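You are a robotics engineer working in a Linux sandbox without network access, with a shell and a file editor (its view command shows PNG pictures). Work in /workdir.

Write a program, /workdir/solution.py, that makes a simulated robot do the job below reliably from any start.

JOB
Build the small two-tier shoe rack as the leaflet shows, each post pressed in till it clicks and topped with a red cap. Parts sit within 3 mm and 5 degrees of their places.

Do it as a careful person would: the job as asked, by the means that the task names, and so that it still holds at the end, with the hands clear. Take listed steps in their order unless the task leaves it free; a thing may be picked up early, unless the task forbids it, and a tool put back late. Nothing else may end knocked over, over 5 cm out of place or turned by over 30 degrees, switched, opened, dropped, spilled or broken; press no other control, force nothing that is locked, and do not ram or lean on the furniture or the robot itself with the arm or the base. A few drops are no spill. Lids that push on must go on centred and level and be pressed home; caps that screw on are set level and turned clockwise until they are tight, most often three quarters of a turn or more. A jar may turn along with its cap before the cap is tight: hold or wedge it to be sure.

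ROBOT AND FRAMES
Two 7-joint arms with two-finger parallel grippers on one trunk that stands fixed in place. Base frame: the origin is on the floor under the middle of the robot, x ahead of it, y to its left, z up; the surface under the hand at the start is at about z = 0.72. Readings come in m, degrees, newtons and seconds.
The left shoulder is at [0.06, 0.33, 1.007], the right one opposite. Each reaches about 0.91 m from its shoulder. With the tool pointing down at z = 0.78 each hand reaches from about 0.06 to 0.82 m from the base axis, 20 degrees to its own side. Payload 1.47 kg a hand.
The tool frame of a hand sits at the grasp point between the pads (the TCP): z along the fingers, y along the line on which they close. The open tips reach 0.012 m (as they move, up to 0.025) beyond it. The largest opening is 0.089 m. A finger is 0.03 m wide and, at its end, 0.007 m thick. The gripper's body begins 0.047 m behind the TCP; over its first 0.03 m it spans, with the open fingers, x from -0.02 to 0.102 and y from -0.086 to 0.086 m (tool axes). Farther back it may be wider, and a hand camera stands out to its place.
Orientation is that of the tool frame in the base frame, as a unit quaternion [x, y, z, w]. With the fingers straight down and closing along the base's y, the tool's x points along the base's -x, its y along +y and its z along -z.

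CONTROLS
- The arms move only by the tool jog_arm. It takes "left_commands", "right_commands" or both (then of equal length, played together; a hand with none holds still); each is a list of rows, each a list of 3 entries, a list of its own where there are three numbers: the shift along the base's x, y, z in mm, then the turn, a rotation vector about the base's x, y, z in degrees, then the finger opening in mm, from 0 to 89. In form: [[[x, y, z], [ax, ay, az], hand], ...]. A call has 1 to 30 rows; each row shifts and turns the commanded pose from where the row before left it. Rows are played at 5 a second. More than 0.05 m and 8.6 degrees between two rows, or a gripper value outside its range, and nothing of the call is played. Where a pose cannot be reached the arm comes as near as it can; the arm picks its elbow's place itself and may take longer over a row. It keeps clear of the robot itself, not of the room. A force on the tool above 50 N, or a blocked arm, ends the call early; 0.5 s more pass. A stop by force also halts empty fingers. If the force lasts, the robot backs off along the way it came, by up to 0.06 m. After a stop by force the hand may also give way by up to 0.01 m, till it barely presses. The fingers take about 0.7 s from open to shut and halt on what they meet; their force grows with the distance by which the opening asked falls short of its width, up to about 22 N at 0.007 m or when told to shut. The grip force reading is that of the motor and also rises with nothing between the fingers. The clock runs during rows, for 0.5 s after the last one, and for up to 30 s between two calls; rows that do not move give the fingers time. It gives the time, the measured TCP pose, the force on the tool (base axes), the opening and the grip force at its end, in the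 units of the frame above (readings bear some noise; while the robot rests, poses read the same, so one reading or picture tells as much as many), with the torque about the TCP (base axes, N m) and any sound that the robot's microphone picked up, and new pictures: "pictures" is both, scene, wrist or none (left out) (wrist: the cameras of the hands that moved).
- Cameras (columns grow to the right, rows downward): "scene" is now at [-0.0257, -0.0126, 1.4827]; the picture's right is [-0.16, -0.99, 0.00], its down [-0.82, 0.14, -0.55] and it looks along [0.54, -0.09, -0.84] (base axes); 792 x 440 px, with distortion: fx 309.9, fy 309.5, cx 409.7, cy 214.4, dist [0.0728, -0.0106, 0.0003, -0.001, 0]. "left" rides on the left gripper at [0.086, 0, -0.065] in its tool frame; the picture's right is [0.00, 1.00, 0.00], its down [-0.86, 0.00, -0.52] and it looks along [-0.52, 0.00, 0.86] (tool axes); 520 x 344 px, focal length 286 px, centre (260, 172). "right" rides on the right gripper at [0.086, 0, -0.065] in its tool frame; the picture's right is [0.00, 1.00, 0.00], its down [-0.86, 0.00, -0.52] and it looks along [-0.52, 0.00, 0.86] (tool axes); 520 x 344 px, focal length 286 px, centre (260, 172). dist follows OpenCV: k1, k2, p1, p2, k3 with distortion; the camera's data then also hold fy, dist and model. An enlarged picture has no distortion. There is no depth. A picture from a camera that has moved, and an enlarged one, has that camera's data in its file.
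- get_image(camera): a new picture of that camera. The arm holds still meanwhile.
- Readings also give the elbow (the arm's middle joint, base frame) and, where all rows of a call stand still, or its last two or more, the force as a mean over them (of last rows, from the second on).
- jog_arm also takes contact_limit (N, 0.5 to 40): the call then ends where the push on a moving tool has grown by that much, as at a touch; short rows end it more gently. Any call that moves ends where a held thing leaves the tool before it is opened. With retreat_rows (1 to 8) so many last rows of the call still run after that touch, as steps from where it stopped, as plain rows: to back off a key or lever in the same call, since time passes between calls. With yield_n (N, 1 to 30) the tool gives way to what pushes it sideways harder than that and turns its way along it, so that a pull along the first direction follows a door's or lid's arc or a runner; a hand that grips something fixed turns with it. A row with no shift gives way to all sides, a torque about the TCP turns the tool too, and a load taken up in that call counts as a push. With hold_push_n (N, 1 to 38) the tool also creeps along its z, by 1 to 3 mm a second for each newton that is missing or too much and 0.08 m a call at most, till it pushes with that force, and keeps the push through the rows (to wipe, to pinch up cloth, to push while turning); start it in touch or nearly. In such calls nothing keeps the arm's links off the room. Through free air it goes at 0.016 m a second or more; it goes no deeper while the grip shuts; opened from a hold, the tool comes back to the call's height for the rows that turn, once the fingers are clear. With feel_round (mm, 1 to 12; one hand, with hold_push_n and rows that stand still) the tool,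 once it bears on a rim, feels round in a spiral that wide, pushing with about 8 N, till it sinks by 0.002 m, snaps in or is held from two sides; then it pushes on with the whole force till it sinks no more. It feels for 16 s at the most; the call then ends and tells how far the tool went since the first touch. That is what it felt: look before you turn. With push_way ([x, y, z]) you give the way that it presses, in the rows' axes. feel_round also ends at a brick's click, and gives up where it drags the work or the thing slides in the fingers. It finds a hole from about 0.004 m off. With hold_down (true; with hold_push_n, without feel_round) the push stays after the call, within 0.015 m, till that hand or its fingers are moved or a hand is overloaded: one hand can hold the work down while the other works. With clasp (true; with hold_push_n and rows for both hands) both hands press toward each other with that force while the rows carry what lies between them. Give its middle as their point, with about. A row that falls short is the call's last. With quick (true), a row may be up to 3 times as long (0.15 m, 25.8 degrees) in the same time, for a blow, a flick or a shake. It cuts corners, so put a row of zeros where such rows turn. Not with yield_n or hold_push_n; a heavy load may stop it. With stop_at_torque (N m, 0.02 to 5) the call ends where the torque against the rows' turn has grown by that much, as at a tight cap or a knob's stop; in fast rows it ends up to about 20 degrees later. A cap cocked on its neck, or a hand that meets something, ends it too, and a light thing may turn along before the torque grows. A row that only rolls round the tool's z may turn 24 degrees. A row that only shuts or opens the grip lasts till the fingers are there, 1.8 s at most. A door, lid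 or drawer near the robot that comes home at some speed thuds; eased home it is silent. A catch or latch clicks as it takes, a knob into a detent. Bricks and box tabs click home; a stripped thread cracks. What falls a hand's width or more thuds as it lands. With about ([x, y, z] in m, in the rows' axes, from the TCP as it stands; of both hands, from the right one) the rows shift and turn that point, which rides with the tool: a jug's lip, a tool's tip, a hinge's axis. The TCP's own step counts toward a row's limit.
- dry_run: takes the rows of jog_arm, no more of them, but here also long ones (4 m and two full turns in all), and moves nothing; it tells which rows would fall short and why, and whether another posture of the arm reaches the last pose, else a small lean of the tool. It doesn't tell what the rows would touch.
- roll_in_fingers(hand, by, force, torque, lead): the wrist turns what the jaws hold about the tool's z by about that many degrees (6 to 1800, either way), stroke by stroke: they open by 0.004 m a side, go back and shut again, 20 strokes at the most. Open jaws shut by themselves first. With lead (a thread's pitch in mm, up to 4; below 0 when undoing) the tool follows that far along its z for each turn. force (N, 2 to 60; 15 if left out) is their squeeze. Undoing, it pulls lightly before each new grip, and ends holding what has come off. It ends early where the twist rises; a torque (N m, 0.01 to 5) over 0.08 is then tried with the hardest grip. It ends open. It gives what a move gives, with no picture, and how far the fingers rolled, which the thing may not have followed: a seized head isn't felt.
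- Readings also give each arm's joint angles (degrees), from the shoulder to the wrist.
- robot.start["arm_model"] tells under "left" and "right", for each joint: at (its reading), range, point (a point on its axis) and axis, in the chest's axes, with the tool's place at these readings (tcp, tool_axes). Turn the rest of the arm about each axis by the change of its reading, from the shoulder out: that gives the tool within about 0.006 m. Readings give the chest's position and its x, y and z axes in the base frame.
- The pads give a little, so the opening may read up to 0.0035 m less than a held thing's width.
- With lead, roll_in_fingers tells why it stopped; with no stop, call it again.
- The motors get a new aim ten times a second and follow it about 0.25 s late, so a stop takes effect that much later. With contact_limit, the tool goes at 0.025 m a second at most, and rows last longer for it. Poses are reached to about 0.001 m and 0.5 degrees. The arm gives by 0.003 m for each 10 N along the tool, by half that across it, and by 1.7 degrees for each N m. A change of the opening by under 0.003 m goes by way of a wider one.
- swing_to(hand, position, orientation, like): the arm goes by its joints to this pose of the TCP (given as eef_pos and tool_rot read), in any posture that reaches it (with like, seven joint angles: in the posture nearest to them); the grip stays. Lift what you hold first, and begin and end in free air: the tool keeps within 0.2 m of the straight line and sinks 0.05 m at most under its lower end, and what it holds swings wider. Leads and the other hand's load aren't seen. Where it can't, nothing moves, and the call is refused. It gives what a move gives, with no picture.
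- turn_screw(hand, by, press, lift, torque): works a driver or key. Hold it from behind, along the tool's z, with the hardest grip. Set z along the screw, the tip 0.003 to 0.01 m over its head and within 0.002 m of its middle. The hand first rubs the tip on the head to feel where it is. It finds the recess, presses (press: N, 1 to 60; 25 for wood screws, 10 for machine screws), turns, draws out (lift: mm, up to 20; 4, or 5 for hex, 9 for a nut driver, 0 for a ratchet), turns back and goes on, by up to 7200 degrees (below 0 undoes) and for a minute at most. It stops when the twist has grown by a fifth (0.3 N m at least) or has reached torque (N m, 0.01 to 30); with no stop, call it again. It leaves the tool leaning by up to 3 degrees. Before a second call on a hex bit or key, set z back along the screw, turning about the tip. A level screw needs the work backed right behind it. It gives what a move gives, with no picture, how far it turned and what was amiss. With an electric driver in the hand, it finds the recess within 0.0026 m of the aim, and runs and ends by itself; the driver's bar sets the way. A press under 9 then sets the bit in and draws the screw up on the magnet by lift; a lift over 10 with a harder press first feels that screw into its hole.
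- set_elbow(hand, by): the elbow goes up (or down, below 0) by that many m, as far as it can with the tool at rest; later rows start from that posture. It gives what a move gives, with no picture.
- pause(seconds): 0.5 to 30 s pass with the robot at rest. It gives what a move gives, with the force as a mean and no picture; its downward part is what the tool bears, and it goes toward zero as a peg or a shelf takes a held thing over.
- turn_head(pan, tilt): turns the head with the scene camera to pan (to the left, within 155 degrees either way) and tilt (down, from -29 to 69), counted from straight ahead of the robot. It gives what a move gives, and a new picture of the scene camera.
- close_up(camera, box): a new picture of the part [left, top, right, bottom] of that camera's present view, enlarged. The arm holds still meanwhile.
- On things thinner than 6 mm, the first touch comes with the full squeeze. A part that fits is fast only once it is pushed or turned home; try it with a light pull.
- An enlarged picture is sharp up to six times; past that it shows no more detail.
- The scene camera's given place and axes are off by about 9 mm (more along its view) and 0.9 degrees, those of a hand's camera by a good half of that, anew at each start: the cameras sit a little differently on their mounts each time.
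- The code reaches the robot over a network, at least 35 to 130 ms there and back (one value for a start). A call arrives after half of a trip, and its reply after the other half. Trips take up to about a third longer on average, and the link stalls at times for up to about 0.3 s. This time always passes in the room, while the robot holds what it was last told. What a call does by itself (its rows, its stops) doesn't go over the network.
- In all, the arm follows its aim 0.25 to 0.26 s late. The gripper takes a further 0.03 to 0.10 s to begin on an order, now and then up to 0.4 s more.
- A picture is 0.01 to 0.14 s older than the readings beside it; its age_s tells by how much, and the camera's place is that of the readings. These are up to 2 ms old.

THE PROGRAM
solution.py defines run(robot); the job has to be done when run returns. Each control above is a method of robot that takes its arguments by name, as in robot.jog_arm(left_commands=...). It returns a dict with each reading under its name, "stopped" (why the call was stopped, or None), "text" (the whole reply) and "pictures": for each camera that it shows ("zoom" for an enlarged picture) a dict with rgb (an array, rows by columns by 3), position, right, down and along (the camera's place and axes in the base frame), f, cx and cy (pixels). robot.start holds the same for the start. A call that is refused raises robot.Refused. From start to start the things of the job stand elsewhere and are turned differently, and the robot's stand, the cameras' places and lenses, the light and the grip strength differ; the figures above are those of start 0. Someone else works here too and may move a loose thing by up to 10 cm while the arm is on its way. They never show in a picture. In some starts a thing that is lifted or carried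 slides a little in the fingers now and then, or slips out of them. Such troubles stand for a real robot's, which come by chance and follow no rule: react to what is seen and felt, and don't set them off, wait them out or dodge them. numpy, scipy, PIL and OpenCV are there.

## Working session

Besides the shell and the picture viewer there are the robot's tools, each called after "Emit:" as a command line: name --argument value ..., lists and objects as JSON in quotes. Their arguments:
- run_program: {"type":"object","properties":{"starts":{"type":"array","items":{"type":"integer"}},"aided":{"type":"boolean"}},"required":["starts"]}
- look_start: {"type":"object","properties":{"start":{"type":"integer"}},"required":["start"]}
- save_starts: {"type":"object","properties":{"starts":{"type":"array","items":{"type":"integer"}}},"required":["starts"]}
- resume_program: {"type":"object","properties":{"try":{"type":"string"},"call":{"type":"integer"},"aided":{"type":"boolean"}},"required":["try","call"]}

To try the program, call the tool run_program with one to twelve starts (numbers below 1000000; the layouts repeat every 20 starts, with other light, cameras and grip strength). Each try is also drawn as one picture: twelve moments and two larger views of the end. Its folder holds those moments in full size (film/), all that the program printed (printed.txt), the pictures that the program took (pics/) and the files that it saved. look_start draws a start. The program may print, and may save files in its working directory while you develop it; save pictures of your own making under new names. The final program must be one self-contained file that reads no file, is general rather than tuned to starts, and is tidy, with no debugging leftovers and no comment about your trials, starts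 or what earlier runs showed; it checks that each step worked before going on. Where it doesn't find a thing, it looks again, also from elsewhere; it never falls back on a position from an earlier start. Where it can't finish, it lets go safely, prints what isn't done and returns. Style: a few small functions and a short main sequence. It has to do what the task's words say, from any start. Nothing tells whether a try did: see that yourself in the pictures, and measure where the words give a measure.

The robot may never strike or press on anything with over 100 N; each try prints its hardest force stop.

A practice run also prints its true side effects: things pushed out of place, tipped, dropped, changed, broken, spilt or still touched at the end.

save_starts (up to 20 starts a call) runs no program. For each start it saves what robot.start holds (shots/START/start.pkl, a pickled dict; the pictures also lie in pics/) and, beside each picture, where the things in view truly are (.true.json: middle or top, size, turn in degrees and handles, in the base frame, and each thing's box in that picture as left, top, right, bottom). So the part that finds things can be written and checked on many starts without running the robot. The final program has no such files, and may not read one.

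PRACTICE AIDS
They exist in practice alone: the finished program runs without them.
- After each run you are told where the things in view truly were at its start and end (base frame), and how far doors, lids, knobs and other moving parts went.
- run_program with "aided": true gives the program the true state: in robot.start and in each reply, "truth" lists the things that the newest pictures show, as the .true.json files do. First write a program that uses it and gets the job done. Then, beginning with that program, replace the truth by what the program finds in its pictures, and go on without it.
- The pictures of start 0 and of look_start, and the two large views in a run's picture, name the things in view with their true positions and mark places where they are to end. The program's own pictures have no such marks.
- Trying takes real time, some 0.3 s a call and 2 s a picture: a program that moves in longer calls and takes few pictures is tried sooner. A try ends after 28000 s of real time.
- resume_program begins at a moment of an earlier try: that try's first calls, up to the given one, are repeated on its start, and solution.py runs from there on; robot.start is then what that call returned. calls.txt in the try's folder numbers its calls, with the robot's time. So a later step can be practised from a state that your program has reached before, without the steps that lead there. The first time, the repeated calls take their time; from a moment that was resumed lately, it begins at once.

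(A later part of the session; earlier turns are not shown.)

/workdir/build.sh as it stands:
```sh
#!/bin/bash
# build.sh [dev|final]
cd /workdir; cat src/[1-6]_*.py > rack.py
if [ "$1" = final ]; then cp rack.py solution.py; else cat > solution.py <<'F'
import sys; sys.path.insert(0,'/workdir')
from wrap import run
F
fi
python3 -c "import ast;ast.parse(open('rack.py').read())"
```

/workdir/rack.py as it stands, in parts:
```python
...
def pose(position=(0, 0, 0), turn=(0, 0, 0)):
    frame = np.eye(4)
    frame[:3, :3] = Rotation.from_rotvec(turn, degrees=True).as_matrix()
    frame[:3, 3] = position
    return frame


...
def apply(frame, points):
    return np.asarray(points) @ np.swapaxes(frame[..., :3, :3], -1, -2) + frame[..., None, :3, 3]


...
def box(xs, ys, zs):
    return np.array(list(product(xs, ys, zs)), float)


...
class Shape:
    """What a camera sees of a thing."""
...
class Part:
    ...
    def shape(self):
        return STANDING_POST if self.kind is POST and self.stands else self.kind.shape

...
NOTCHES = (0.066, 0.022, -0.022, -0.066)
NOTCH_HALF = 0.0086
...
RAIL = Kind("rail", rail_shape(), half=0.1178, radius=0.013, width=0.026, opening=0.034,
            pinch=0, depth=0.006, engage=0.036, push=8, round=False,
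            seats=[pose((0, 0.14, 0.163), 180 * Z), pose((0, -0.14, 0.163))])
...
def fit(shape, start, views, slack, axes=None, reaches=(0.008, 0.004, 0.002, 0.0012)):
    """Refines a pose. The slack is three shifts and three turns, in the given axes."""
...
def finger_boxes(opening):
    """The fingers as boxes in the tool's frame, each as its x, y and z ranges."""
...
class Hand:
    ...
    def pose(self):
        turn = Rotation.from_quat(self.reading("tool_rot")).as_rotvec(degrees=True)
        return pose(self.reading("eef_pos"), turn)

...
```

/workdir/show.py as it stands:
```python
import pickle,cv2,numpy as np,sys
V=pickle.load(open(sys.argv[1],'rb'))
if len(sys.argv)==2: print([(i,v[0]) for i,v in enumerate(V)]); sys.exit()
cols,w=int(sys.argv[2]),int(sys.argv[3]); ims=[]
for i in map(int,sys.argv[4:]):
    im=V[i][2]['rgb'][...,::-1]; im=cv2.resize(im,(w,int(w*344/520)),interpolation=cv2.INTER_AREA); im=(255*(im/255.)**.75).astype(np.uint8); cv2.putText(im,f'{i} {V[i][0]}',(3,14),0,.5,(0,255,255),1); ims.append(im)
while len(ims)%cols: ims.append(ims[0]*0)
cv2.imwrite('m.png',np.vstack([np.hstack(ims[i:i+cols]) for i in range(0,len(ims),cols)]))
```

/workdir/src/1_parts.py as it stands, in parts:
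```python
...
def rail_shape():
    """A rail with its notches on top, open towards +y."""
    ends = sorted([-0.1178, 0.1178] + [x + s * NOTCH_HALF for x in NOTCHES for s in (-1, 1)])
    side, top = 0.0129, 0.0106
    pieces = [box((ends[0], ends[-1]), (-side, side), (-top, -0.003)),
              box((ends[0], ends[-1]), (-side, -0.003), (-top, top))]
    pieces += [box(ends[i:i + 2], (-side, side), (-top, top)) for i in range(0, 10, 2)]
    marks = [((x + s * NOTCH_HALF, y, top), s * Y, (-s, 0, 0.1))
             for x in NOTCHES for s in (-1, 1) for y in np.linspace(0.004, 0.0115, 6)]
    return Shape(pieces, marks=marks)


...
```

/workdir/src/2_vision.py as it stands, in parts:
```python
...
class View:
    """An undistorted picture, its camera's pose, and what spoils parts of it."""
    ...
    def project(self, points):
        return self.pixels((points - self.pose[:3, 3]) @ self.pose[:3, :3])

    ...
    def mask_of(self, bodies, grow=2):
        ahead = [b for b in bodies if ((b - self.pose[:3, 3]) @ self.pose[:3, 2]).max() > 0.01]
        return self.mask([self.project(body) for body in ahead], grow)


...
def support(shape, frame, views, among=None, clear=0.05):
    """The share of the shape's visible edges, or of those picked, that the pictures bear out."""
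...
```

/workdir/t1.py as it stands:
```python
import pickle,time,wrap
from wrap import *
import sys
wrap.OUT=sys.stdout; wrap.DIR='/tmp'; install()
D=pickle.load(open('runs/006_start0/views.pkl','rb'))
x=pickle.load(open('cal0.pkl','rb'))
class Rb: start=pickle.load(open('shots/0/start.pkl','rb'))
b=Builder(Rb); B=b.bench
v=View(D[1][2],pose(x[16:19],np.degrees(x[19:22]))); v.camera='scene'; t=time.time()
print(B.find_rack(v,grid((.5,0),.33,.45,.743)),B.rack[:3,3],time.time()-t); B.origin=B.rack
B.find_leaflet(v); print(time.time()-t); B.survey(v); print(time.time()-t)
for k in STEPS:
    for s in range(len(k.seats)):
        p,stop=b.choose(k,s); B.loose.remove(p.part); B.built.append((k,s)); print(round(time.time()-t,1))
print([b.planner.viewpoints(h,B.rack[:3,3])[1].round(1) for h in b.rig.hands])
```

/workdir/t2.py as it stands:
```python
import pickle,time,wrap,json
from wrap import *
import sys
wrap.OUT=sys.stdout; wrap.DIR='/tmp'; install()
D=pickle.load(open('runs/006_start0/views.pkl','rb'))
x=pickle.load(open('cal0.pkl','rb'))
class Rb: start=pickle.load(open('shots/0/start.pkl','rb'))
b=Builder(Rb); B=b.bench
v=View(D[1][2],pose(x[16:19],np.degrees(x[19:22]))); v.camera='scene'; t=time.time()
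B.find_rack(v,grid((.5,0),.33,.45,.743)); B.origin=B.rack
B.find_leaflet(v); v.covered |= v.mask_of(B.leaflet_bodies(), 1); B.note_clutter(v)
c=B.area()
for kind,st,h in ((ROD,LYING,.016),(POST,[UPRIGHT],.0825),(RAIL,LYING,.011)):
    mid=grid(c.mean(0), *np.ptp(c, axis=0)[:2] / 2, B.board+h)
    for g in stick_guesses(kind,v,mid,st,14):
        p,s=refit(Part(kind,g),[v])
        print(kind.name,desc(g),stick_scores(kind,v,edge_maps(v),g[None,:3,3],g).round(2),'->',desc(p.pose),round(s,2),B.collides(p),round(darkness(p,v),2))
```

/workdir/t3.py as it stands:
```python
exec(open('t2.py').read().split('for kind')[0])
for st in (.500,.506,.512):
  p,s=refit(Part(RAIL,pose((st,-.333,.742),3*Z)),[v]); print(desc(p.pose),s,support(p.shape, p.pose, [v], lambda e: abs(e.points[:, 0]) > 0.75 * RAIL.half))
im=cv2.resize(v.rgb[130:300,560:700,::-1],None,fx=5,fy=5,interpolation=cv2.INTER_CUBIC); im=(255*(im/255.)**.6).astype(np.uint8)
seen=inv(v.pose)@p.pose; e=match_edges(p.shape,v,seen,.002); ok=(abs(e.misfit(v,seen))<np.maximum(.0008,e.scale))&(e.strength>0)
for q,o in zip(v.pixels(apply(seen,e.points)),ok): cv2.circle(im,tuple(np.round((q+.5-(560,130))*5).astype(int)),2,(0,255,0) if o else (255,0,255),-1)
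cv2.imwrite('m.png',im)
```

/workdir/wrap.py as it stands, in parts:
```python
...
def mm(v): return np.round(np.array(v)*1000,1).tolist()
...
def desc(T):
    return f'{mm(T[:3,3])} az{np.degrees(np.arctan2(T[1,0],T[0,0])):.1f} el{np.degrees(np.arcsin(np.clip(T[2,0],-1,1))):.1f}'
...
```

View /workdir/m.png

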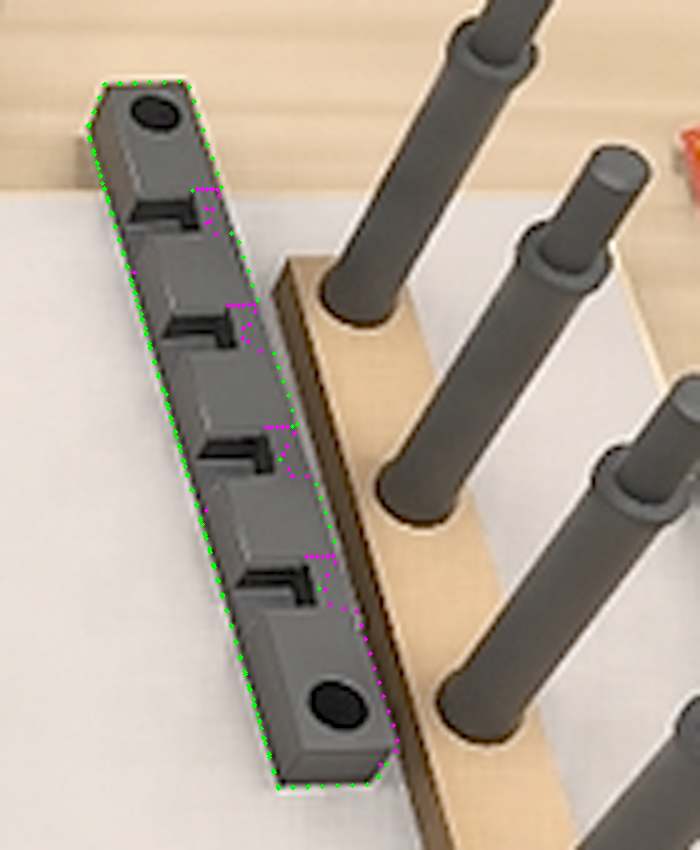

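```bash
cd /workdir && python3 show.py runs/007_start0/views.pkl
```

```text
[(0, 'posthover'), (1, 'postat'), (2, 'postheld'), (3, 'postheldS'), (4, 'postdone'), (5, 'posthover'), (6, 'postat'), (7, 'postheld'), (8, 'postheldS'), (9, 'postdone'), (10, 'posthover'), (11, 'postat'), (12, 'postheld'), (13, 'postheldS'), (14, 'postdone'), (15, 'posthover'), (16, 'postat'), (17, 'postheld'), (18, 'postheldS'), (19, 'postdone'), (20, 'railhover'), (21, 'railat'), (22, 'railheld'), (23, 'railheldS'), (24, 'raildone'), (25, 'railhover'), (26, 'railat'), (27, 'railheld'), (28, 'railheldS'), (29, 'raildone'), (30, 'rodhover'), (31, 'rodat'), (32, 'rodheld'), (33, 'rodheldS'), (34, 'roddone'), (35, 'rodhover'), (36, 'rodat'), (37, 'rodheld'), (38, 'rodheldS'), (39, 'roddone'), (40, 'caphover'), (41, 'capat'), (42, 'capheld'), (43, 'capheldS'), (44, 'capdone'), (45, 'capdoneS'), (46, 'caphover'), (47, 'capat'), (48, 'capheld'), (49, 'capheldS'), (50, 'capdone'), (51, 'capdoneS')]
```

```bash
cd /workdir && python3 show.py runs/007_start0/views.pkl 3 520 20 21 22 25 27 29
```

```text
(no output)
```

View /workdir/m.png

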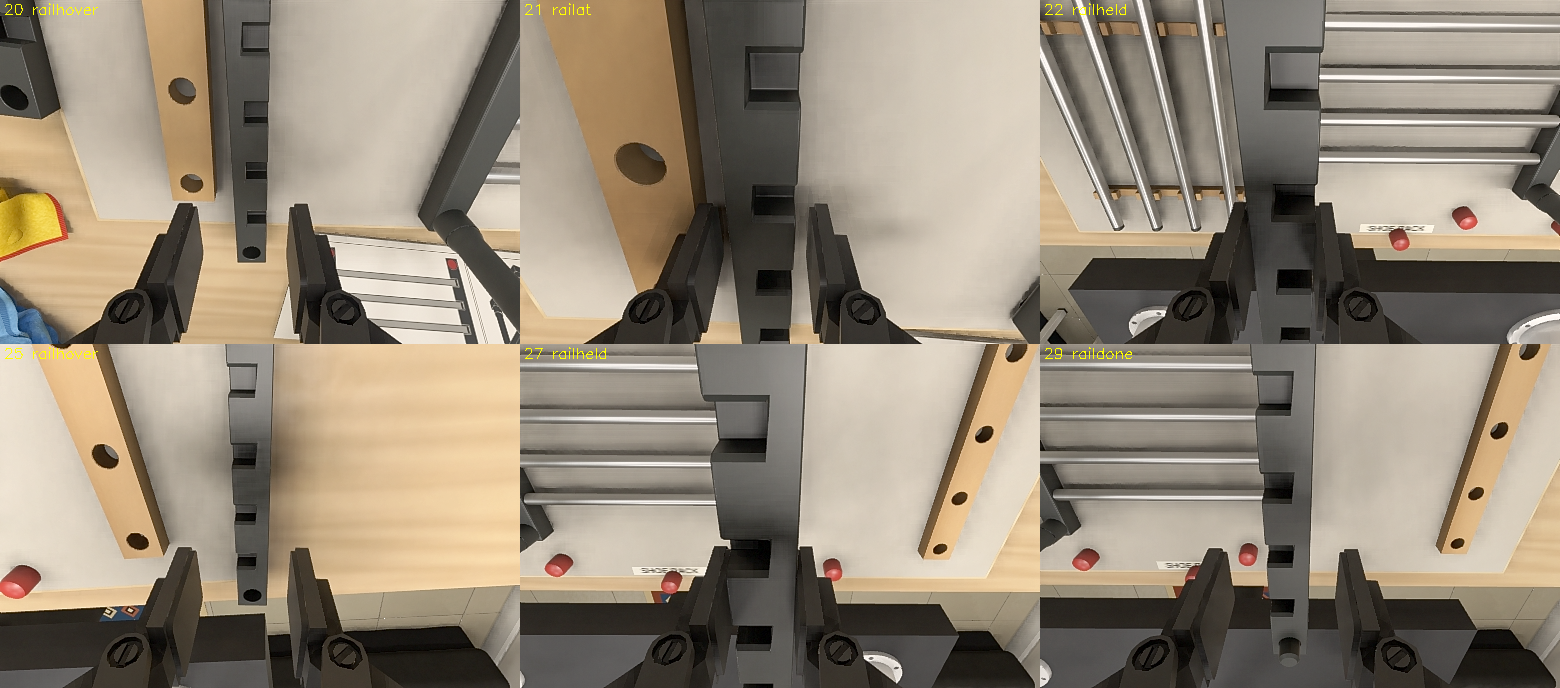

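```bash
cd /workdir && cat > t4.py <<'E'
import pickle,wrap
from wrap import *
D=pickle.load(open('runs/007_start0/views.pkl','rb'))
x=pickle.load(open('cal0.pkl','rb')); print(np.round(x,4))
ims=[]
for i in (20,25,29):
    tag,cam,pic,pos,q,op,truth=D[i]
    k=4 if cam=='left' else 10
    v=View(pic,pose(x[k:k+3],np.degrees(x[k+3:k+6])))
    T=pose(pos,Rotation.from_quat(q).as_rotvec(degrees=True)); v.covered=v.mask_of([apply(T,box(*r)) for r in finger_boxes(op)],3)
    t=min([t for t in truth if 'rail' in t['name']],key=lambda t:norm(np.array(t['centre'])-pos))
    sh=Shape(RAIL.shape.pieces)
    F=fit(sh,pose(t['centre'],(t['yaw']-90)*Z),[v],(.004,.004,.0005,.2,.2,2)); print(cam,desc(F),t['centre'],t['yaw'],support(sh,F,[v]))
    # rectify top plane
    xs=np.arange(-.125,.125,.0002); ys=np.arange(-.018,.018,.0002)
    P=np.stack([*np.meshgrid(xs,ys),np.full((len(ys),len(xs)),.0106)],-1)
    px=v.project(apply(F,P.reshape(-1,3))).reshape(len(ys),len(xs),2).astype(np.float32)
    im=cv2.remap(pic['rgb'][...,::-1].copy(),px[...,0],px[...,1],cv2.INTER_CUBIC); im=(255*(im/255.)**.55).astype(np.uint8)
    for n in NOTCHES:
        for s in (-1,1):
            c=int((n+s*NOTCH_HALF+.125)/.0002); im[:25,c]=(0,0,255); im[-25:,c]=(0,0,255)
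    print('cam at',mm((inv(F)@v.pose)[:3,3])); ims.append(im)
cv2.imwrite('m.png',np.vstack(ims))
E
python3 t4.py
```

```text
[ 0.47   -0.0302  0.7351  0.0023  0.0063  0.0012 -0.001  -0.0123  0.0011
 -0.0062  0.0029 -0.003  -0.0035 -0.0008  0.0024 -0.0057 -0.0124 -0.002
  0.008   0.0036  0.0099 -0.0077  0.1163  0.0123  0.0188  0.1041  0.1387
  0.012   0.0374  0.      0.     -0.     -0.    ]
right [503.6, -335.7, 741.7] az2.3 el-0.1 [0.514, -0.332, 0.742] 92.0 0.8894737
cam at [-80.8, 6.3, 183.8]
right [392.7, -466.8, 741.8] az-5.0 el0.1 [0.382, -0.469, 0.742] 85.0 0.90220046
cam at [80.3, -6.0, 183.8]
right [476.2, -166.9, 893.8] az0.3 el-0.0 [0.47, -0.17, 0.894] 90.0 0.7118644
cam at [84.0, -6.3, 137.7]
```

View /workdir/m.png

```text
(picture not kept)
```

```bash
cd /workdir && python3 - <<'E'
p='src/1_parts.py'; s=open(p).read()
s=s.replace("marks = [((x + s * NOTCH_HALF, y, top), s * Y, (-s, 0, 0.1))","marks = [((x + s * (NOTCH_HALF - chamfer), y, top - chamfer), s * Y, (-s, 0, 0.1))")
s=s.replace("side, top = 0.0129, 0.0106","side, top, chamfer = 0.0129, 0.0106, 0.002")
open(p,'w').write(s)
E
./build.sh dev; python3 t3.py; time python3 t1.py 2>&1 | tail -40 | grep -v '^[0-9]' | head -17
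```

```text
  0     0   leaflet [632.0, -68.3, 719.1] az-5.0 el-30.6 1.0
[505.9, -330.9, 741.7] az2.1 el-0.7 0.8666667 0.8
[506.0, -330.9, 741.5] az2.1 el-0.7 0.8660714 0.79761904
[506.1, -331.0, 741.4] az2.1 el-0.6 0.8660714 0.79761904
True [ 0.46256573 -0.03062834  0.731     ] 2.4908881187438965
  0     0   leaflet [632.0, -68.3, 719.1] az-5.0 el-30.6 1.0
  0     0 survey scene post[472, -373] post[542, -373] post[403, -373] post[333, -374] rail[506, -331]2 rail[382, -470]-7 rod[426, 282] rod[426, 331] rod[427, 233] rod[427, 183] cap[305, -110] cap[293, 105] cap[290, -249] cap[266, -34] missing [0, 0, 0, 0]
  0     0 CHOOSE post 0 right 0.45 [333.5, -373.9, 813.4] az53.1 el89.5 yaw165 tilt-0 
  0     0 CHOOSE post 1 right 0.24 [403.0, -373.3, 813.1] az78.1 el89.3 yaw180 tilt-0 
  0     0 CHOOSE post 2 right 0.26 [472.5, -373.0, 813.1] az77.2 el89.2 yaw180 tilt-0 
  0     0 CHOOSE post 3 right 0.22 [542.0, -372.7, 813.1] az80.8 el89.3 yaw180 tilt-0 
  0     0 CHOOSE rail 0 right 0.44 [505.9, -330.9, 741.6] az2.0 el-0.7 yaw182 tilt-0 
  0     0 CHOOSE rail 1 right 0.28 [381.9, -470.1, 740.7] az-7.2 el-3.7 yaw173 tilt-0 
  0     0 CHOOSE rod 0 left 0.28 [425.9, 330.6, 746.6] az0.6 el-1.4 yaw181 tilt-0 
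  0     0 CHOOSE rod 1 left 0.39 [426.3, 281.7, 746.6] az0.5 el-1.3 yaw180 tilt-0 
  0     0 CHOOSE rod 2 left 0.37 [426.8, 232.6, 746.5] az0.4 el-1.1 yaw180 tilt-0 
  0     0 CHOOSE rod 3 left 0.75 [427.3, 183.5, 746.5] az0.3 el-1.0 yaw180 tilt-0 
  0     0 CHOOSE cap 0 left 0.66 [265.8, -33.7, 742.2] az146.5 el89.9 yaw120 tilt-0 
  0     0 CHOOSE cap 1 right 0.60 [290.3, -248.7, 742.2] az89.1 el90.0 yaw195 tilt-0 
  0     0 CHOOSE cap 2 right 1.25 [305.1, -110.0, 742.3] az98.8 el90.0 yaw285 tilt-12 
  0     0 CHOOSE cap 3 right 1.66 [293.5, 105.0, 742.2] az177.0 el90.0 yaw0 tilt-12 
real	0m22.695s
user	0m25.601s
sys	0m0.256s
```

Emit:
run_program --starts '[0]' --aided true

```text
start 0: the program ran to its end; ended at 1173 s after 805 calls; force stops 0; side effects: tier knob2 on the floor; picture: runs/008_start0/film.png
truly, at the start (base frame, m): notched rail middle [0.382, -0.469, 0.742], turned 85.0 degrees; notched rail middle [0.514, -0.332, 0.742], turned 92.0 degrees; steel rod middle [0.44, 0.186, 0.747], turned 0.0 degrees; steel rod middle [0.44, 0.236, 0.747], turned 0.0 degrees; steel rod middle [0.44, 0.286, 0.747], turned 0.0 degrees; steel rod middle [0.44, 0.336, 0.747], turned 0.0 degrees; red end cap middle [0.275, -0.033, 0.742], turned -86.0 degrees; red end cap middle [0.304, 0.107, 0.742], turned -153.0 degrees; red end cap middle [0.314, -0.11, 0.742], turned -21.0 degrees; red end cap middle [0.298, -0.249, 0.742], turned -161.0 degrees; round post middle [0.34, -0.375, 0.813], turned -90.0 degrees; round post middle [0.41, -0.375, 0.813], turned -90.0 degrees; round post middle [0.48, -0.375, 0.813], turned -90.0 degrees; round post middle [0.55, -0.375, 0.813], turned -90.0 degrees; lower tier middle [0.47, -0.03, 0.752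], turned -90.0 degrees; shoe rack work board middle [0.44, -0.03, 0.734], turned -90.0 degrees
truly, at the end (base frame, m): notched rail middle [0.471, 0.109, 0.894], turned -90.0 degrees; notched rail middle [0.473, -0.171, 0.894], turned 90.0 degrees; steel rod middle [0.406, -0.032, 0.897], turned -90.0 degrees; steel rod middle [0.45, -0.032, 0.898], turned -90.0 degrees; steel rod middle [0.494, -0.032, 0.898], turned -90.0 degrees; steel rod middle [0.538, -0.032, 0.897], turned -90.0 degrees; red end cap middle [0.576, 0.11, 0.917], turned 4.0 degrees; red end cap middle [0.578, -0.17, 0.917], turned -179.0 degrees; red end cap middle [0.366, 0.109, 0.917], turned -161.0 degrees; round post middle [0.576, 0.11, 0.838], turned -91.0 degrees; round post middle [0.366, 0.109, 0.838], turned -44.0 degrees; round post middle [0.578, -0.17, 0.838], turned -104.0 degrees; round post middle [0.367, -0.171, 0.838], turned -101.0 degrees
Trying again: a rod is not where it was.
Trying again: the fingers met something beside a rod.
Trying again: a rod is not where it was.
Trying again: a rod is not where it was.
Trying again: a rod is not where it was.
Trying again: a rod is not where it was.
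Trying again: a rod is not where it was.
Trying again: a cap is not in the fingers.
Trying again: no cap was found that can be taken.
Trying again: no cap was found that can be taken.
Trying again: no cap was found that can be taken.
Trying again: no cap was found that can be taken.
Trying again: no cap was found that can be taken.
Trying again: no cap was found that can be taken.
Trying again: no cap was found that can be taken.
Trying again: no cap was found that can be taken.
Trying again: no cap was found that can be taken.
Trying again: no cap was found that can be taken.
Trying again: no cap was found that can be taken.
Trying again: no cap was found that can be taken.
Stopped: no cap was found that can be taken.
Not fitted: 1 cap(s)
```

```bash
cd /workdir && ls runs/008_start0 | grep -v dbg; cut -c1-210 runs/008_start0/log.txt | head -220
```

```text
calls.pkl
calls.txt
film
film.png
log.txt
pics
printed.txt
solution.py
  7    11   leaflet [620.3, -71.6, 725.2] az-5.7 el-31.8 1.0
 26    49   cal 0.86 [470.2, -30.3, 732.2] az0.1 el0.0 err[0.2, -0.3, 1.2] yaw-90.0 tilt0 {'l': [2.9, -2.6, -7.6], 'r': [5.7, 2.1, -5.0], 's': [-3.0, -8.7, 4.3]}
 29    58   leaflet [640.6, -67.6, 728.1] az-5.9 el-30.1 0.99
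 30    58 survey scene post[551, -376] post[481, -375] post[411, -375] post[341, -376] rail[383, -469]-5 rail[515, -332]2 rod[439, 186] rod[438, 335] rod[438, 286] rod[549, -492] cap[314, -111] cap[304, 106] ca
 30    58 CHOOSE post 0 right 0.68 [341.0, -375.7, 814.7] az23.3 el89.9 yaw165 tilt-0 
 32    66   examined 0.97 [341.2, -376.2, 815.1] az61.6 el89.8 err[1.2, -1.2, 2.1] yaw-90.0 tilt0
 42    80   picked yaw165 tilt-0 0.0149
 45    84   held [np.float32(1.0), np.float32(0.63)] slid [-0.9, 0.1, 2.3] [0.2, 0.2, -0.0] err[1.3, 0.3, 0.7] yaw-92.0 tilt0 rack [470.1, -30.3] yaw165 tilt0
 53    95   ! jog_arm heard: snap
 53    95   pressed True [0.7, 0.9, -1.1] [-2.3, -2.0, 14.5]
 59   100   cal 0.84 [470.7, -31.1, 732.6] az0.1 el0.0 err[0.7, -1.1, 1.6] yaw-90.0 tilt0 
 59   100   confirmed 0.92 [1.0, 0.4, 0.4] err[0.4, -0.8, 0.9] yaw-92.0 tilt0
 59   100 CHOOSE post 1 right 0.23 [411.0, -375.4, 814.5] az116.0 el89.9 yaw180 tilt-0 
 61   104   examined 0.98 [410.8, -374.9, 814.7] az111.7 el89.8 err[0.8, 0.1, 1.7] yaw-90.0 tilt0
 69   116   picked yaw180 tilt-0 0.0148
 72   118   held [np.float32(0.5), np.float32(0.73)] slid [-2.9, -1.5, 3.5] [0.4, 1.2, -0.0] err[-0.8, -1.4, -1.6] yaw-45.0 tilt0 rack [470.5, -30.8] yaw225 tilt0
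 80   130   ! jog_arm heard: snap
 80   130   pressed True [0.2, 1.2, -3.6] [-5.0, -3.5, 12.6]
 86   135   cal 0.88 [471.3, -29.3, 732.5] az0.1 el0.0 err[1.3, 0.7, 1.5] yaw-90.0 tilt0 
 86   135   confirmed 0.96 [-0.0, 0.1, -0.0] err[0.9, 0.6, 0.8] yaw-45.0 tilt0
 86   135 CHOOSE post 2 right 0.25 [480.6, -375.3, 814.6] az127.6 el89.8 yaw180 tilt-0 
 88   140   examined 0.97 [481.2, -375.1, 814.9] az117.2 el89.8 err[1.2, -0.1, 1.9] yaw-90.0 tilt0
 95   150   picked yaw180 tilt-0 0.015
 98   152   held [np.float32(0.92), np.float32(0.68)] slid [-1.0, -0.4, 0.9] [0.2, 0.0, -0.0] err[1.1, 0.3, 1.0] yaw-104.0 tilt0 rack [471.1, -29.2] yaw165 tilt-0
106   163   ! jog_arm heard: snap
106   163   pressed True [0.3, -0.3, -0.8] [-3.6, 1.3, 14.0]
112   169   cal 0.91 [470.9, -31.7, 732.3] az0.2 el0.0 err[-0.1, -1.7, 1.3] yaw-90.0 tilt0 
112   169   confirmed 0.93 [0.0, 0.1, 0.0] err[0.4, -1.1, 1.0] yaw-105.0 tilt0
112   169 CHOOSE post 3 right 0.21 [551.0, -375.5, 814.5] az117.6 el89.8 yaw180 tilt-0 
114   171   examined 0.94 [550.9, -375.4, 814.5] az119.5 el89.8 err[0.9, -0.4, 1.5] yaw-90.0 tilt0
124   183   picked yaw180 tilt-0 0.0149
127   186   held [np.float32(0.71), np.float32(0.94)] slid [-2.0, -0.1, 2.0] [-0.0, 1.1, -0.0] err[-0.6, -0.9, -1.2] yaw-45.0 tilt0 rack [470.8, -31.7] yaw225 tilt1
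133   193     touch 925.8 [0.4, 1.1, -0.7]
137   197   held [np.float32(0.68), np.float32(0.81)] slid [-1.2, 0.2, 5.3] [-0.1, 1.5, -0.0] err[-2.8, 0.5, -3.3] yaw-100.0 tilt1 rack [470.8, -31.7] yaw180 tilt-1
145   209   ! jog_arm heard: snap
145   209   pressed True [0.6, 1.2, -1.9] [-5.2, -0.9, 13.1]
151   214   cal 0.88 [472.4, -31.2, 732.2] az0.6 el0.0 err[0.4, -0.2, 1.2] yaw-90.0 tilt0 
151   214   confirmed 0.80 [-0.4, 0.2, 0.2] err[0.6, -1.0, 0.9] yaw-101.0 tilt0
153   218 survey scene rail[385, -470]-5 rail[516, -333]2 rod[439, 185] rod[438, 285] rod[438, 335] rod[438, 235] cap[315, -111] cap[304, 106] cap[300, -250] cap[276, -34] missing [0, 0, 0, 0]
153   218 CHOOSE rail 0 right 0.39 [384.8, -470.3, 743.5] az-5.1 el-0.2 yaw175 tilt-0 
155   224   examined 0.82 [385.3, -469.6, 746.2] az-4.9 el0.8 err[3.3, -0.6, 4.2] yaw85.0 tilt0
163   237   picked yaw175 tilt-0 0.026
166   242   held [np.float32(0.98), np.float32(0.95)] slid [-3.4, -1.0, 3.4] [0.0, -0.5, -0.6] err[0.3, 0.2, 1.4] yaw-89.0 tilt2 rack [472.3, -31.2] yaw1 tilt-1
174   255   pressed True [0.8, 0.1, 0.2] [-2.2, 0.8, 6.4]
180   260   cal 0.88 [471.6, -30.8, 732.1] az0.5 el0.0 err[-0.4, 0.2, 1.1] yaw-90.0 tilt0 
180   260   confirmed 0.91 [0.3, -0.1, 0.5] err[-0.7, 0.3, 1.0] yaw-90.0 tilt0
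180   260 CHOOSE rail 1 right 0.24 [516.1, -332.7, 743.3] az2.2 el-0.2 yaw182 tilt-0 
182   266   examined 0.83 [515.8, -333.6, 745.0] az2.3 el0.7 err[1.8, -1.6, 3.0] yaw92.0 tilt0
189   275     touch 770.9 [-0.3, -0.3, 0.0]
193   280   picked yaw182 tilt-0 0.0259
196   282   held [np.float32(0.99), np.float32(0.65)] slid [-0.9, -0.4, 1.5] [-0.1, -0.3, 0.1] err[1.2, 0.2, 1.3] yaw90.0 tilt1 rack [471.7, -30.7] yaw180 tilt-1
204   295   pressed True [0.3, 0.3, 0.0] [-1.4, -1.1, 7.4]
210   300   cal 0.73 [471.9, -31.0, 731.9] az0.5 el0.0 err[-0.1, 0.0, 0.9] yaw-90.0 tilt0 
210   300   confirmed 0.88 [0.4, 0.1, 0.5] err[1.0, -0.7, 1.2] yaw90.0 tilt0
212   304 survey scene rod[438, 286] rod[438, 336] rod[255, 53] cap[315, -111] cap[304, 106] cap[299, -250] cap[275, -34] missing [0, 0, 1, 0]
212   304 CHOOSE rod 0 left 0.26 [437.7, 335.6, 747.7] az-0.1 el0.1 yaw180 tilt-0 
214   313   examined 0.87 [440.5, 336.1, 746.8] az0.1 el-0.7 err[0.5, 0.1, -0.2] yaw0.0 tilt11
224   328   picked yaw180 tilt-0 0.0124
226   331   held [np.float32(0.95)] slid [-1.2, 0.8, -2.6] [-0.0, 1.2, 0.2] err[-0.1, 0.5, 2.1] yaw-90.0 tilt12 rack [472.0, -30.9] yaw90 tilt0
234   343   pressed True [-0.4, -1.0, 1.3] [-0.9, 0.9, 3.2]
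238   348   ! jog_arm left hand out of reach, approached as far as the arm can: row 3 (row 3: joint 1 at its end (1 is at the shoulder); short by 0.028 m and 6.0 degrees)
240   348   cal 0.91 [471.5, -31.0, 731.8] az0.5 el0.0 err[-0.5, -0.0, 0.8] yaw-90.0 tilt0 
240   348   confirmed 0.59 [1.4, -1.1, 1.8] err[-0.6, 1.8, 1.2] yaw-89.0 tilt11
240   348 CHOOSE rod 1 left 0.35 [437.9, 286.3, 747.8] az0.3 el0.2 yaw180 tilt-0 
242   352   examined 0.85 [440.6, 286.2, 747.0] az0.1 el-0.6 err[0.6, 0.2, -0.0] yaw0.0 tilt11
252   367   picked yaw180 tilt-0 0.0122
254   370   held [np.float32(0.95)] slid [-1.2, 0.5, -2.0] [-0.0, 0.8, 0.2] err[-1.2, 0.4, 1.3] yaw-90.0 tilt11 rack [471.4, -31.1] yaw91 tilt0
262   381   pressed True [-0.2, -0.9, 0.8] [-0.5, 0.8, 4.2]
266   385   ! jog_arm left hand out of reach, approached as far as the arm can: row 3 (row 3: joint 1 at its end (1 is at the shoulder); short by 0.033 m and 0.0 degrees)
268   385   cal 0.92 [472.4, -31.3, 731.8] az0.5 el0.0 err[0.4, -0.3, 0.8] yaw-90.0 tilt0 
268   385   confirmed 0.76 [0.6, -1.0, 0.8] err[0.4, 1.2, 1.1] yaw-90.0 tilt11
268   385 CHOOSE rod 2 left 0.50 [255.2, 53.4, 746.3] az70.5 el-4.7 yaw71 tilt-0 
270   388   look 0.27
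270   388 SETBACK a rod is not where it was
272   394 survey scene cap[315, -111] cap[304, 106] cap[300, -251] cap[275, -34] missing [0, 0, 2, 0]
274   399 survey right cap[315, -111] cap[304, 106] cap[300, -251] cap[275, -34] missing [0, 0, 2, 0]
276   403 survey right cap[315, -111] cap[304, 106] cap[300, -251] cap[275, -34] missing [0, 0, 2, 0]
278   406 survey right cap[315, -111] cap[304, 106] cap[300, -251] cap[275, -34] missing [0, 0, 2, 0]
280   410 survey right cap[315, -111] cap[304, 106] cap[300, -251] cap[275, -34] missing [0, 0, 2, 0]
282   413 survey right cap[315, -111] cap[304, 106] cap[300, -251] cap[275, -34] rod[442, 206] missing [0, 0, 1, 0]
282   413 CHOOSE rod 2 left 0.43 [442.3, 205.5, 750.2] az172.9 el2.4 yaw173 tilt-0 
285   424   examined 0.66 [441.3, 205.0, 750.5] az172.1 el2.4 err[1.3, 19.0, 3.5] yaw0.0 tilt11
292   434     touch 778.6 [-0.3, 0.7, 0.6]
294   438 SETBACK the fingers met something beside a rod
296   441 survey scene rod[710, -615] cap[315, -111] cap[304, 106] cap[300, -251] cap[276, -34] missing [0, 0, 1, 0]
296   441 CHOOSE rod 2 right 0.94 [710.0, -615.1, 747.4] az16.2 el-1.9 yaw196 tilt-0 
298   449   look 0.28
298   449 SETBACK a rod is not where it was
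300   453 survey scene rod[438, 235] rod[529, -490] cap[315, -111] cap[304, 106] cap[300, -251] cap[276, -34] missing [0, 0, 0, 0]
300   453 CHOOSE rod 2 left 0.35 [438.0, 234.5, 747.5] az0.1 el-0.1 yaw180 tilt-0 
302   459   examined 0.83 [440.5, 236.2, 746.6] az0.1 el-0.8 err[0.5, 0.2, -0.4] yaw0.0 tilt11
312   474   picked yaw180 tilt-0 0.0123
314   477   held [np.float32(0.93)] slid [-0.3, 0.1, -2.5] [-0.0, 1.1, 0.1] err[-0.0, 0.1, 2.7] yaw-89.0 tilt12 rack [472.5, -31.5] yaw91 tilt0
321   487     touch 912.1 [-0.3, 0.0, 0.0]
322   489   pressed True [-0.5, -0.4, 1.1] [-1.3, 1.7, 4.6]
326   494   ! jog_arm left hand out of reach, approached as far as the arm can: row 3 (row 3: joint 1 at its end (1 is at the shoulder); short by 0.005 m and 0.0 degrees)
328   494   cal 0.91 [471.1, -32.5, 731.9] az0.4 el0.0 err[-0.9, -1.5, 0.9] yaw-90.0 tilt0 
328   494   confirmed 0.57 [1.0, -0.7, 1.0] err[-0.9, -0.4, 1.2] yaw-90.0 tilt11
328   494 CHOOSE rod 3 right 0.38 [529.2, -489.8, 747.5] az101.6 el0.8 yaw102 tilt-0 
331   501   look 0.19
331   501 SETBACK a rod is not where it was
333   504 survey scene rod[526, -491] cap[314, -112] cap[303, 105] cap[298, -251] cap[274, -35] missing [0, 0, 0, 0]
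333   504 CHOOSE rod 3 right 0.39 [526.4, -491.2, 747.6] az101.0 el1.3 yaw101 tilt-0 
335   509   look 0.23
335   509 SETBACK a rod is not where it was
337   512 survey scene rod[699, -586] cap[314, -112] cap[303, 105] cap[298, -251] cap[274, -35] missing [0, 0, 0, 0]
337   512 CHOOSE rod 3 right 0.82 [699.0, -586.3, 747.8] az16.3 el1.0 yaw196 tilt-0 
339   517   look 0.08
339   517 SETBACK a rod is not where it was
341   520 survey scene rod[699, -586] cap[314, -112] cap[303, 105] cap[298, -251] cap[274, -35] missing [0, 0, 0, 0]
341   520 CHOOSE rod 3 right 0.82 [699.1, -586.1, 747.8] az16.4 el1.2 yaw196 tilt-0 
343   525   look 0.1
343   525 SETBACK a rod is not where it was
345   528 survey scene cap[314, -112] cap[303, 105] cap[298, -251] cap[274, -35] missing [0, 0, 1, 0]
347   533 survey right cap[314, -112] cap[303, 105] cap[298, -251] cap[274, -35] missing [0, 0, 1, 0]
349   536 survey right cap[314, -112] cap[303, 105] cap[298, -251] cap[274, -35] missing [0, 0, 1, 0]
351   540 survey right cap[314, -112] cap[303, 105] cap[298, -251] cap[274, -35] missing [0, 0, 1, 0]
353   543 survey right cap[314, -112] cap[303, 105] cap[298, -251] cap[274, -35] missing [0, 0, 1, 0]
355   546 survey right cap[314, -112] cap[303, 105] cap[298, -251] cap[274, -35] rod[439, 184] missing [0, 0, 0, 0]
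355   546 CHOOSE rod 3 left 0.60 [439.4, 184.1, 747.7] az0.7 el-0.6 yaw181 tilt-0 
358   555   examined 0.83 [440.2, 185.9, 746.8] az0.0 el-0.5 err[0.2, -0.1, -0.2] yaw0.0 tilt11
365   568   picked yaw180 tilt-0 0.0129
367   571   held [np.float32(0.97)] slid [0.4, 0.4, -2.7] [-0.0, 0.7, 0.1] err[-1.0, -1.2, 2.0] yaw-89.0 tilt5 rack [471.3, -32.4] yaw91 tilt1
373   578     touch 922.8 [-0.2, -0.1, -0.5]
376   580   held [np.float32(0.93)] slid [0.0, 0.3, -0.2] [-0.0, 1.6, 0.1] err[-1.7, -0.5, 1.8] yaw-90.0 tilt4 rack [471.4, -32.4] yaw90 tilt-0
382   590   pressed True [-0.5, -0.6, 1.0] [-0.7, 1.0, 6.6]
386   595   ! jog_arm left hand out of reach, approached as far as the arm can: row 4 (row 4: joint 1 at its end (1 is at the shoulder); short by 0.017 m and 1.0 degrees)
388   595   cal 0.89 [470.9, -32.7, 731.8] az0.3 el-0.0 err[-1.1, -1.7, 0.8] yaw-90.0 tilt0 
388   595   confirmed 0.72 [1.9, -1.3, 0.9] err[-1.0, -0.9, 1.1] yaw-90.0 tilt11
390   600 survey scene cap[313, -112] cap[303, 105] cap[297, -251] cap[274, -35] missing [0, 0, 0, 0]
390   600 CHOOSE cap 0 left 0.66 [274.2, -35.0, 743.1] az171.8 el90.0 yaw120 tilt-0 
392   608   examined 1.00 [274.5, -33.0, 743.2] az145.0 el90.0 err[-0.5, 0.0, 1.2] yaw-86.0 tilt0
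402   623   picked yaw120 tilt-0 0.0241
405   626   held [np.float32(1.0), np.float32(0.91)] slid [-1.6, -0.1, -0.2] [0.0, 11.3, 0.0] err[-2.0, -1.2, 1.0] yaw-26.0 tilt0 rack [471.0, -32.7] yaw181 tilt0
411   633     touch 944.1 [0.0, 1.2, 0.9]
415   636   held [np.float32(0.75), np.float32(0.25)] slid [1.1, 0.1, 1.2] [-0.0, -10.3, -0.0] err[-0.4, -1.4, -0.5] yaw4.0 tilt11 rack [470.9, -32.8] yaw211 tilt-11
421   645   pressed True [0.6, 0.3, -1.6] [-4.2, 3.5, 13.4]
427   650   cal 0.8 [472.4, -31.2, 732.0] az0.4 el-0.0 err[0.4, -0.2, 1.0] yaw-90.0 tilt0 
427   650   confirmed 0.82 [-0.5, -0.1, 0.1] err[0.6, -0.3, 0.3] yaw4.0 tilt0
427   650 CHOOSE cap 1 right 0.60 [297.4, -251.2, 743.1] az166.8 el90.0 yaw195 tilt-0 
430   659   examined 0.98 [299.4, -249.7, 743.9] az174.6 el89.9 err[1.4, -0.7, 1.9] yaw-161.0 tilt0
440   674   picked yaw195 tilt-0 0.024
443   676   held [0.0, np.float32(0.9)] slid [0.3, -0.2, -1.5] [0.1, 1.5, -0.0] err[1.5, 1.3, 2.7] yaw-146.0 tilt0 rack [472.4, -31.0] yaw210 tilt-0
449   683     touch 947.6 [1.3, 0.5, 0.5]
453   685   held [0.0, np.float32(1.0)] slid [1.3, 0.4, 0.1] [-0.1, -0.1, 0.0] err[2.7, 1.0, 2.9] yaw-161.0 tilt2 rack [472.4, -31.0] yaw196 tilt-2
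459   692     touch 947.8 [0.1, 0.6, -0.5]
463   694   held [0.0, np.float32(1.0)] slid [-0.2, 0.3, 0.3] [-0.1, 0.9, 0.0] err[2.8, 1.2, 3.3] yaw-161.0 tilt1 rack [472.2, -31.1] yaw196 tilt-2
469   700     touch 948.4 [1.1, -0.3, 0.4]
473   702   held [np.float32(0.33), np.float32(0.93)] slid [-1.9, 0.2, 2.2] [-0.0, 0.7, 0.0] err[0.4, 0.6, 0.8] yaw-161.0 tilt2 rack [472.4, -31.0] yaw196 tilt-3
481   713   pressed True [-0.0, 1.0, -0.9] [-0.1, -1.8, 14.1]
487   718   cal 0.82 [473.3, -31.4, 732.2] az0.5 el-0.0 err[1.3, -0.4, 1.2] yaw-90.0 tilt0 
487   718   confirmed 0.88 [-0.7, 0.5, 0.1] err[1.3, -0.9, 0.5] yaw-161.0 tilt0
487   718 CHOOSE cap 2 right 0.97 [313.3, -112.3, 743.0] az159.9 el90.0 yaw345 tilt-0 
489   725   examined 0.99 [313.4, -109.6, 743.9] az-50.9 el89.9 err[-0.6, 0.4, 1.9] yaw-21.0 tilt0
499   741   picked yaw345 tilt-0 0.0235
502   745   held [np.float32(0.33), np.float32(1.0)] slid [0.8, -0.5, -0.8] [0.1, -3.2, 0.0] err[1.7, 0.3, 2.3] yaw-179.0 tilt0 rack [473.1, -31.5] yaw195 tilt0
509   755   pressed True [0.2, 0.7, 0.4] [-3.3, -0.6, 13.9]
515   761   cal 0.75 [472.3, -33.1, 732.1] az0.5 el-0.0 err[0.3, -2.1, 1.1] yaw-90.0 tilt0 
515   761   confirmed 0.87 [-0.2, 0.2, 0.3] err[0.5, -1.8, 0.9] yaw-179.0 tilt0
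515   761 CHOOSE cap 3 right 1.50 [303.3, 104.9, 743.0] az-168.5 el89.9 yaw315 tilt-12 
517   768   examined 1.00 [303.7, 107.8, 744.0] az-72.4 el89.9 err[-0.3, 0.8, 2.0] yaw-153.0 tilt0
527   785   ! jog_arm heard: thud, thud | stopped in row 8 (right hand): the held thing left the tool; the commanded pose is now the measured one
527   785 SETBACK a cap is not in the fingers
530   791 survey scene  missing [0, 0, 0, 1]
532   793 survey right  missing [0, 0, 0, 1]
534   795 survey right  missing [0, 0, 0, 1]
536   798 survey right  missing [0, 0, 0, 1]
538   800 survey right  missing [0, 0, 0, 1]
540   802 survey right  missing [0, 0, 0, 1]
542   805 survey right  missing [0, 0, 0, 1]
545   812 survey left  missing [0, 0, 0, 1]
547   814 survey left  missing [0, 0, 0, 1]
549   817 survey left  missing [0, 0, 0, 1]
551   819 survey left  missing [0, 0, 0, 1]
551   819 SETBACK no cap was found that can be taken
553   822 survey scene  missing [0, 0, 0, 1]
555   825 survey right  missing [0, 0, 0, 1]
557   827 survey right  missing [0, 0, 0, 1]
559   829 survey right  missing [0, 0, 0, 1]
561   831 survey right  missing [0, 0, 0, 1]
563   834 survey right  missing [0, 0, 0, 1]
565   836 survey right  missing [0, 0, 0, 1]
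568   844 survey left  missing [0, 0, 0, 1]
570   846 survey left  missing [0, 0, 0, 1]
572   849 survey left  missing [0, 0, 0, 1]
574   852 survey left  missing [0, 0, 0, 1]
574   852 SETBACK no cap was found that can be taken
576   855 survey scene  missing [0, 0, 0, 1]
578   858 survey right  missing [0, 0, 0, 1]
580   860 survey right  missing [0, 0, 0, 1]
582   863 survey right  missing [0, 0, 0, 1]
584   865 survey right  missing [0, 0, 0, 1]
586   868 survey right  missing [0, 0, 0, 1]
588   870 survey right  missing [0, 0, 0, 1]
591   877 survey left  missing [0, 0, 0, 1]
593   879 survey left  missing [0, 0, 0, 1]
595   882 survey left  missing [0, 0, 0, 1]
597   885 survey left  missing [0, 0, 0, 1]
597   885 SETBACK no cap was found that can be taken
599   888 survey scene  missing [0, 0, 0, 1]
601   890 survey right  missing [0, 0, 0, 1]
603   892 survey right  missing [0, 0, 0, 1]
605   895 survey right  missing [0, 0, 0, 1]
607   897 survey right  missing [0, 0, 0, 1]
609   900 survey right  missing [0, 0, 0, 1]
611   902 survey right  missing [0, 0, 0, 1]
614   909 survey left  missing [0, 0, 0, 1]
616   911 survey left  missing [0, 0, 0, 1]
618   913 survey left  missing [0, 0, 0, 1]
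620   915 survey left  missing [0, 0, 0, 1]
620   915 SETBACK no cap was found that can be taken
622   919 survey scene  missing [0, 0, 0, 1]
624   921 survey right  missing [0, 0, 0, 1]
626   923 survey right  missing [0, 0, 0, 1]
628   926 survey right  missing [0, 0, 0, 1]
630   929 survey right  missing [0, 0, 0, 1]
632   932 survey right  missing [0, 0, 0, 1]
634   934 survey right  missing [0, 0, 0, 1]
637   942 survey left  missing [0, 0, 0, 1]
639   944 survey left  missing [0, 0, 0, 1]
```

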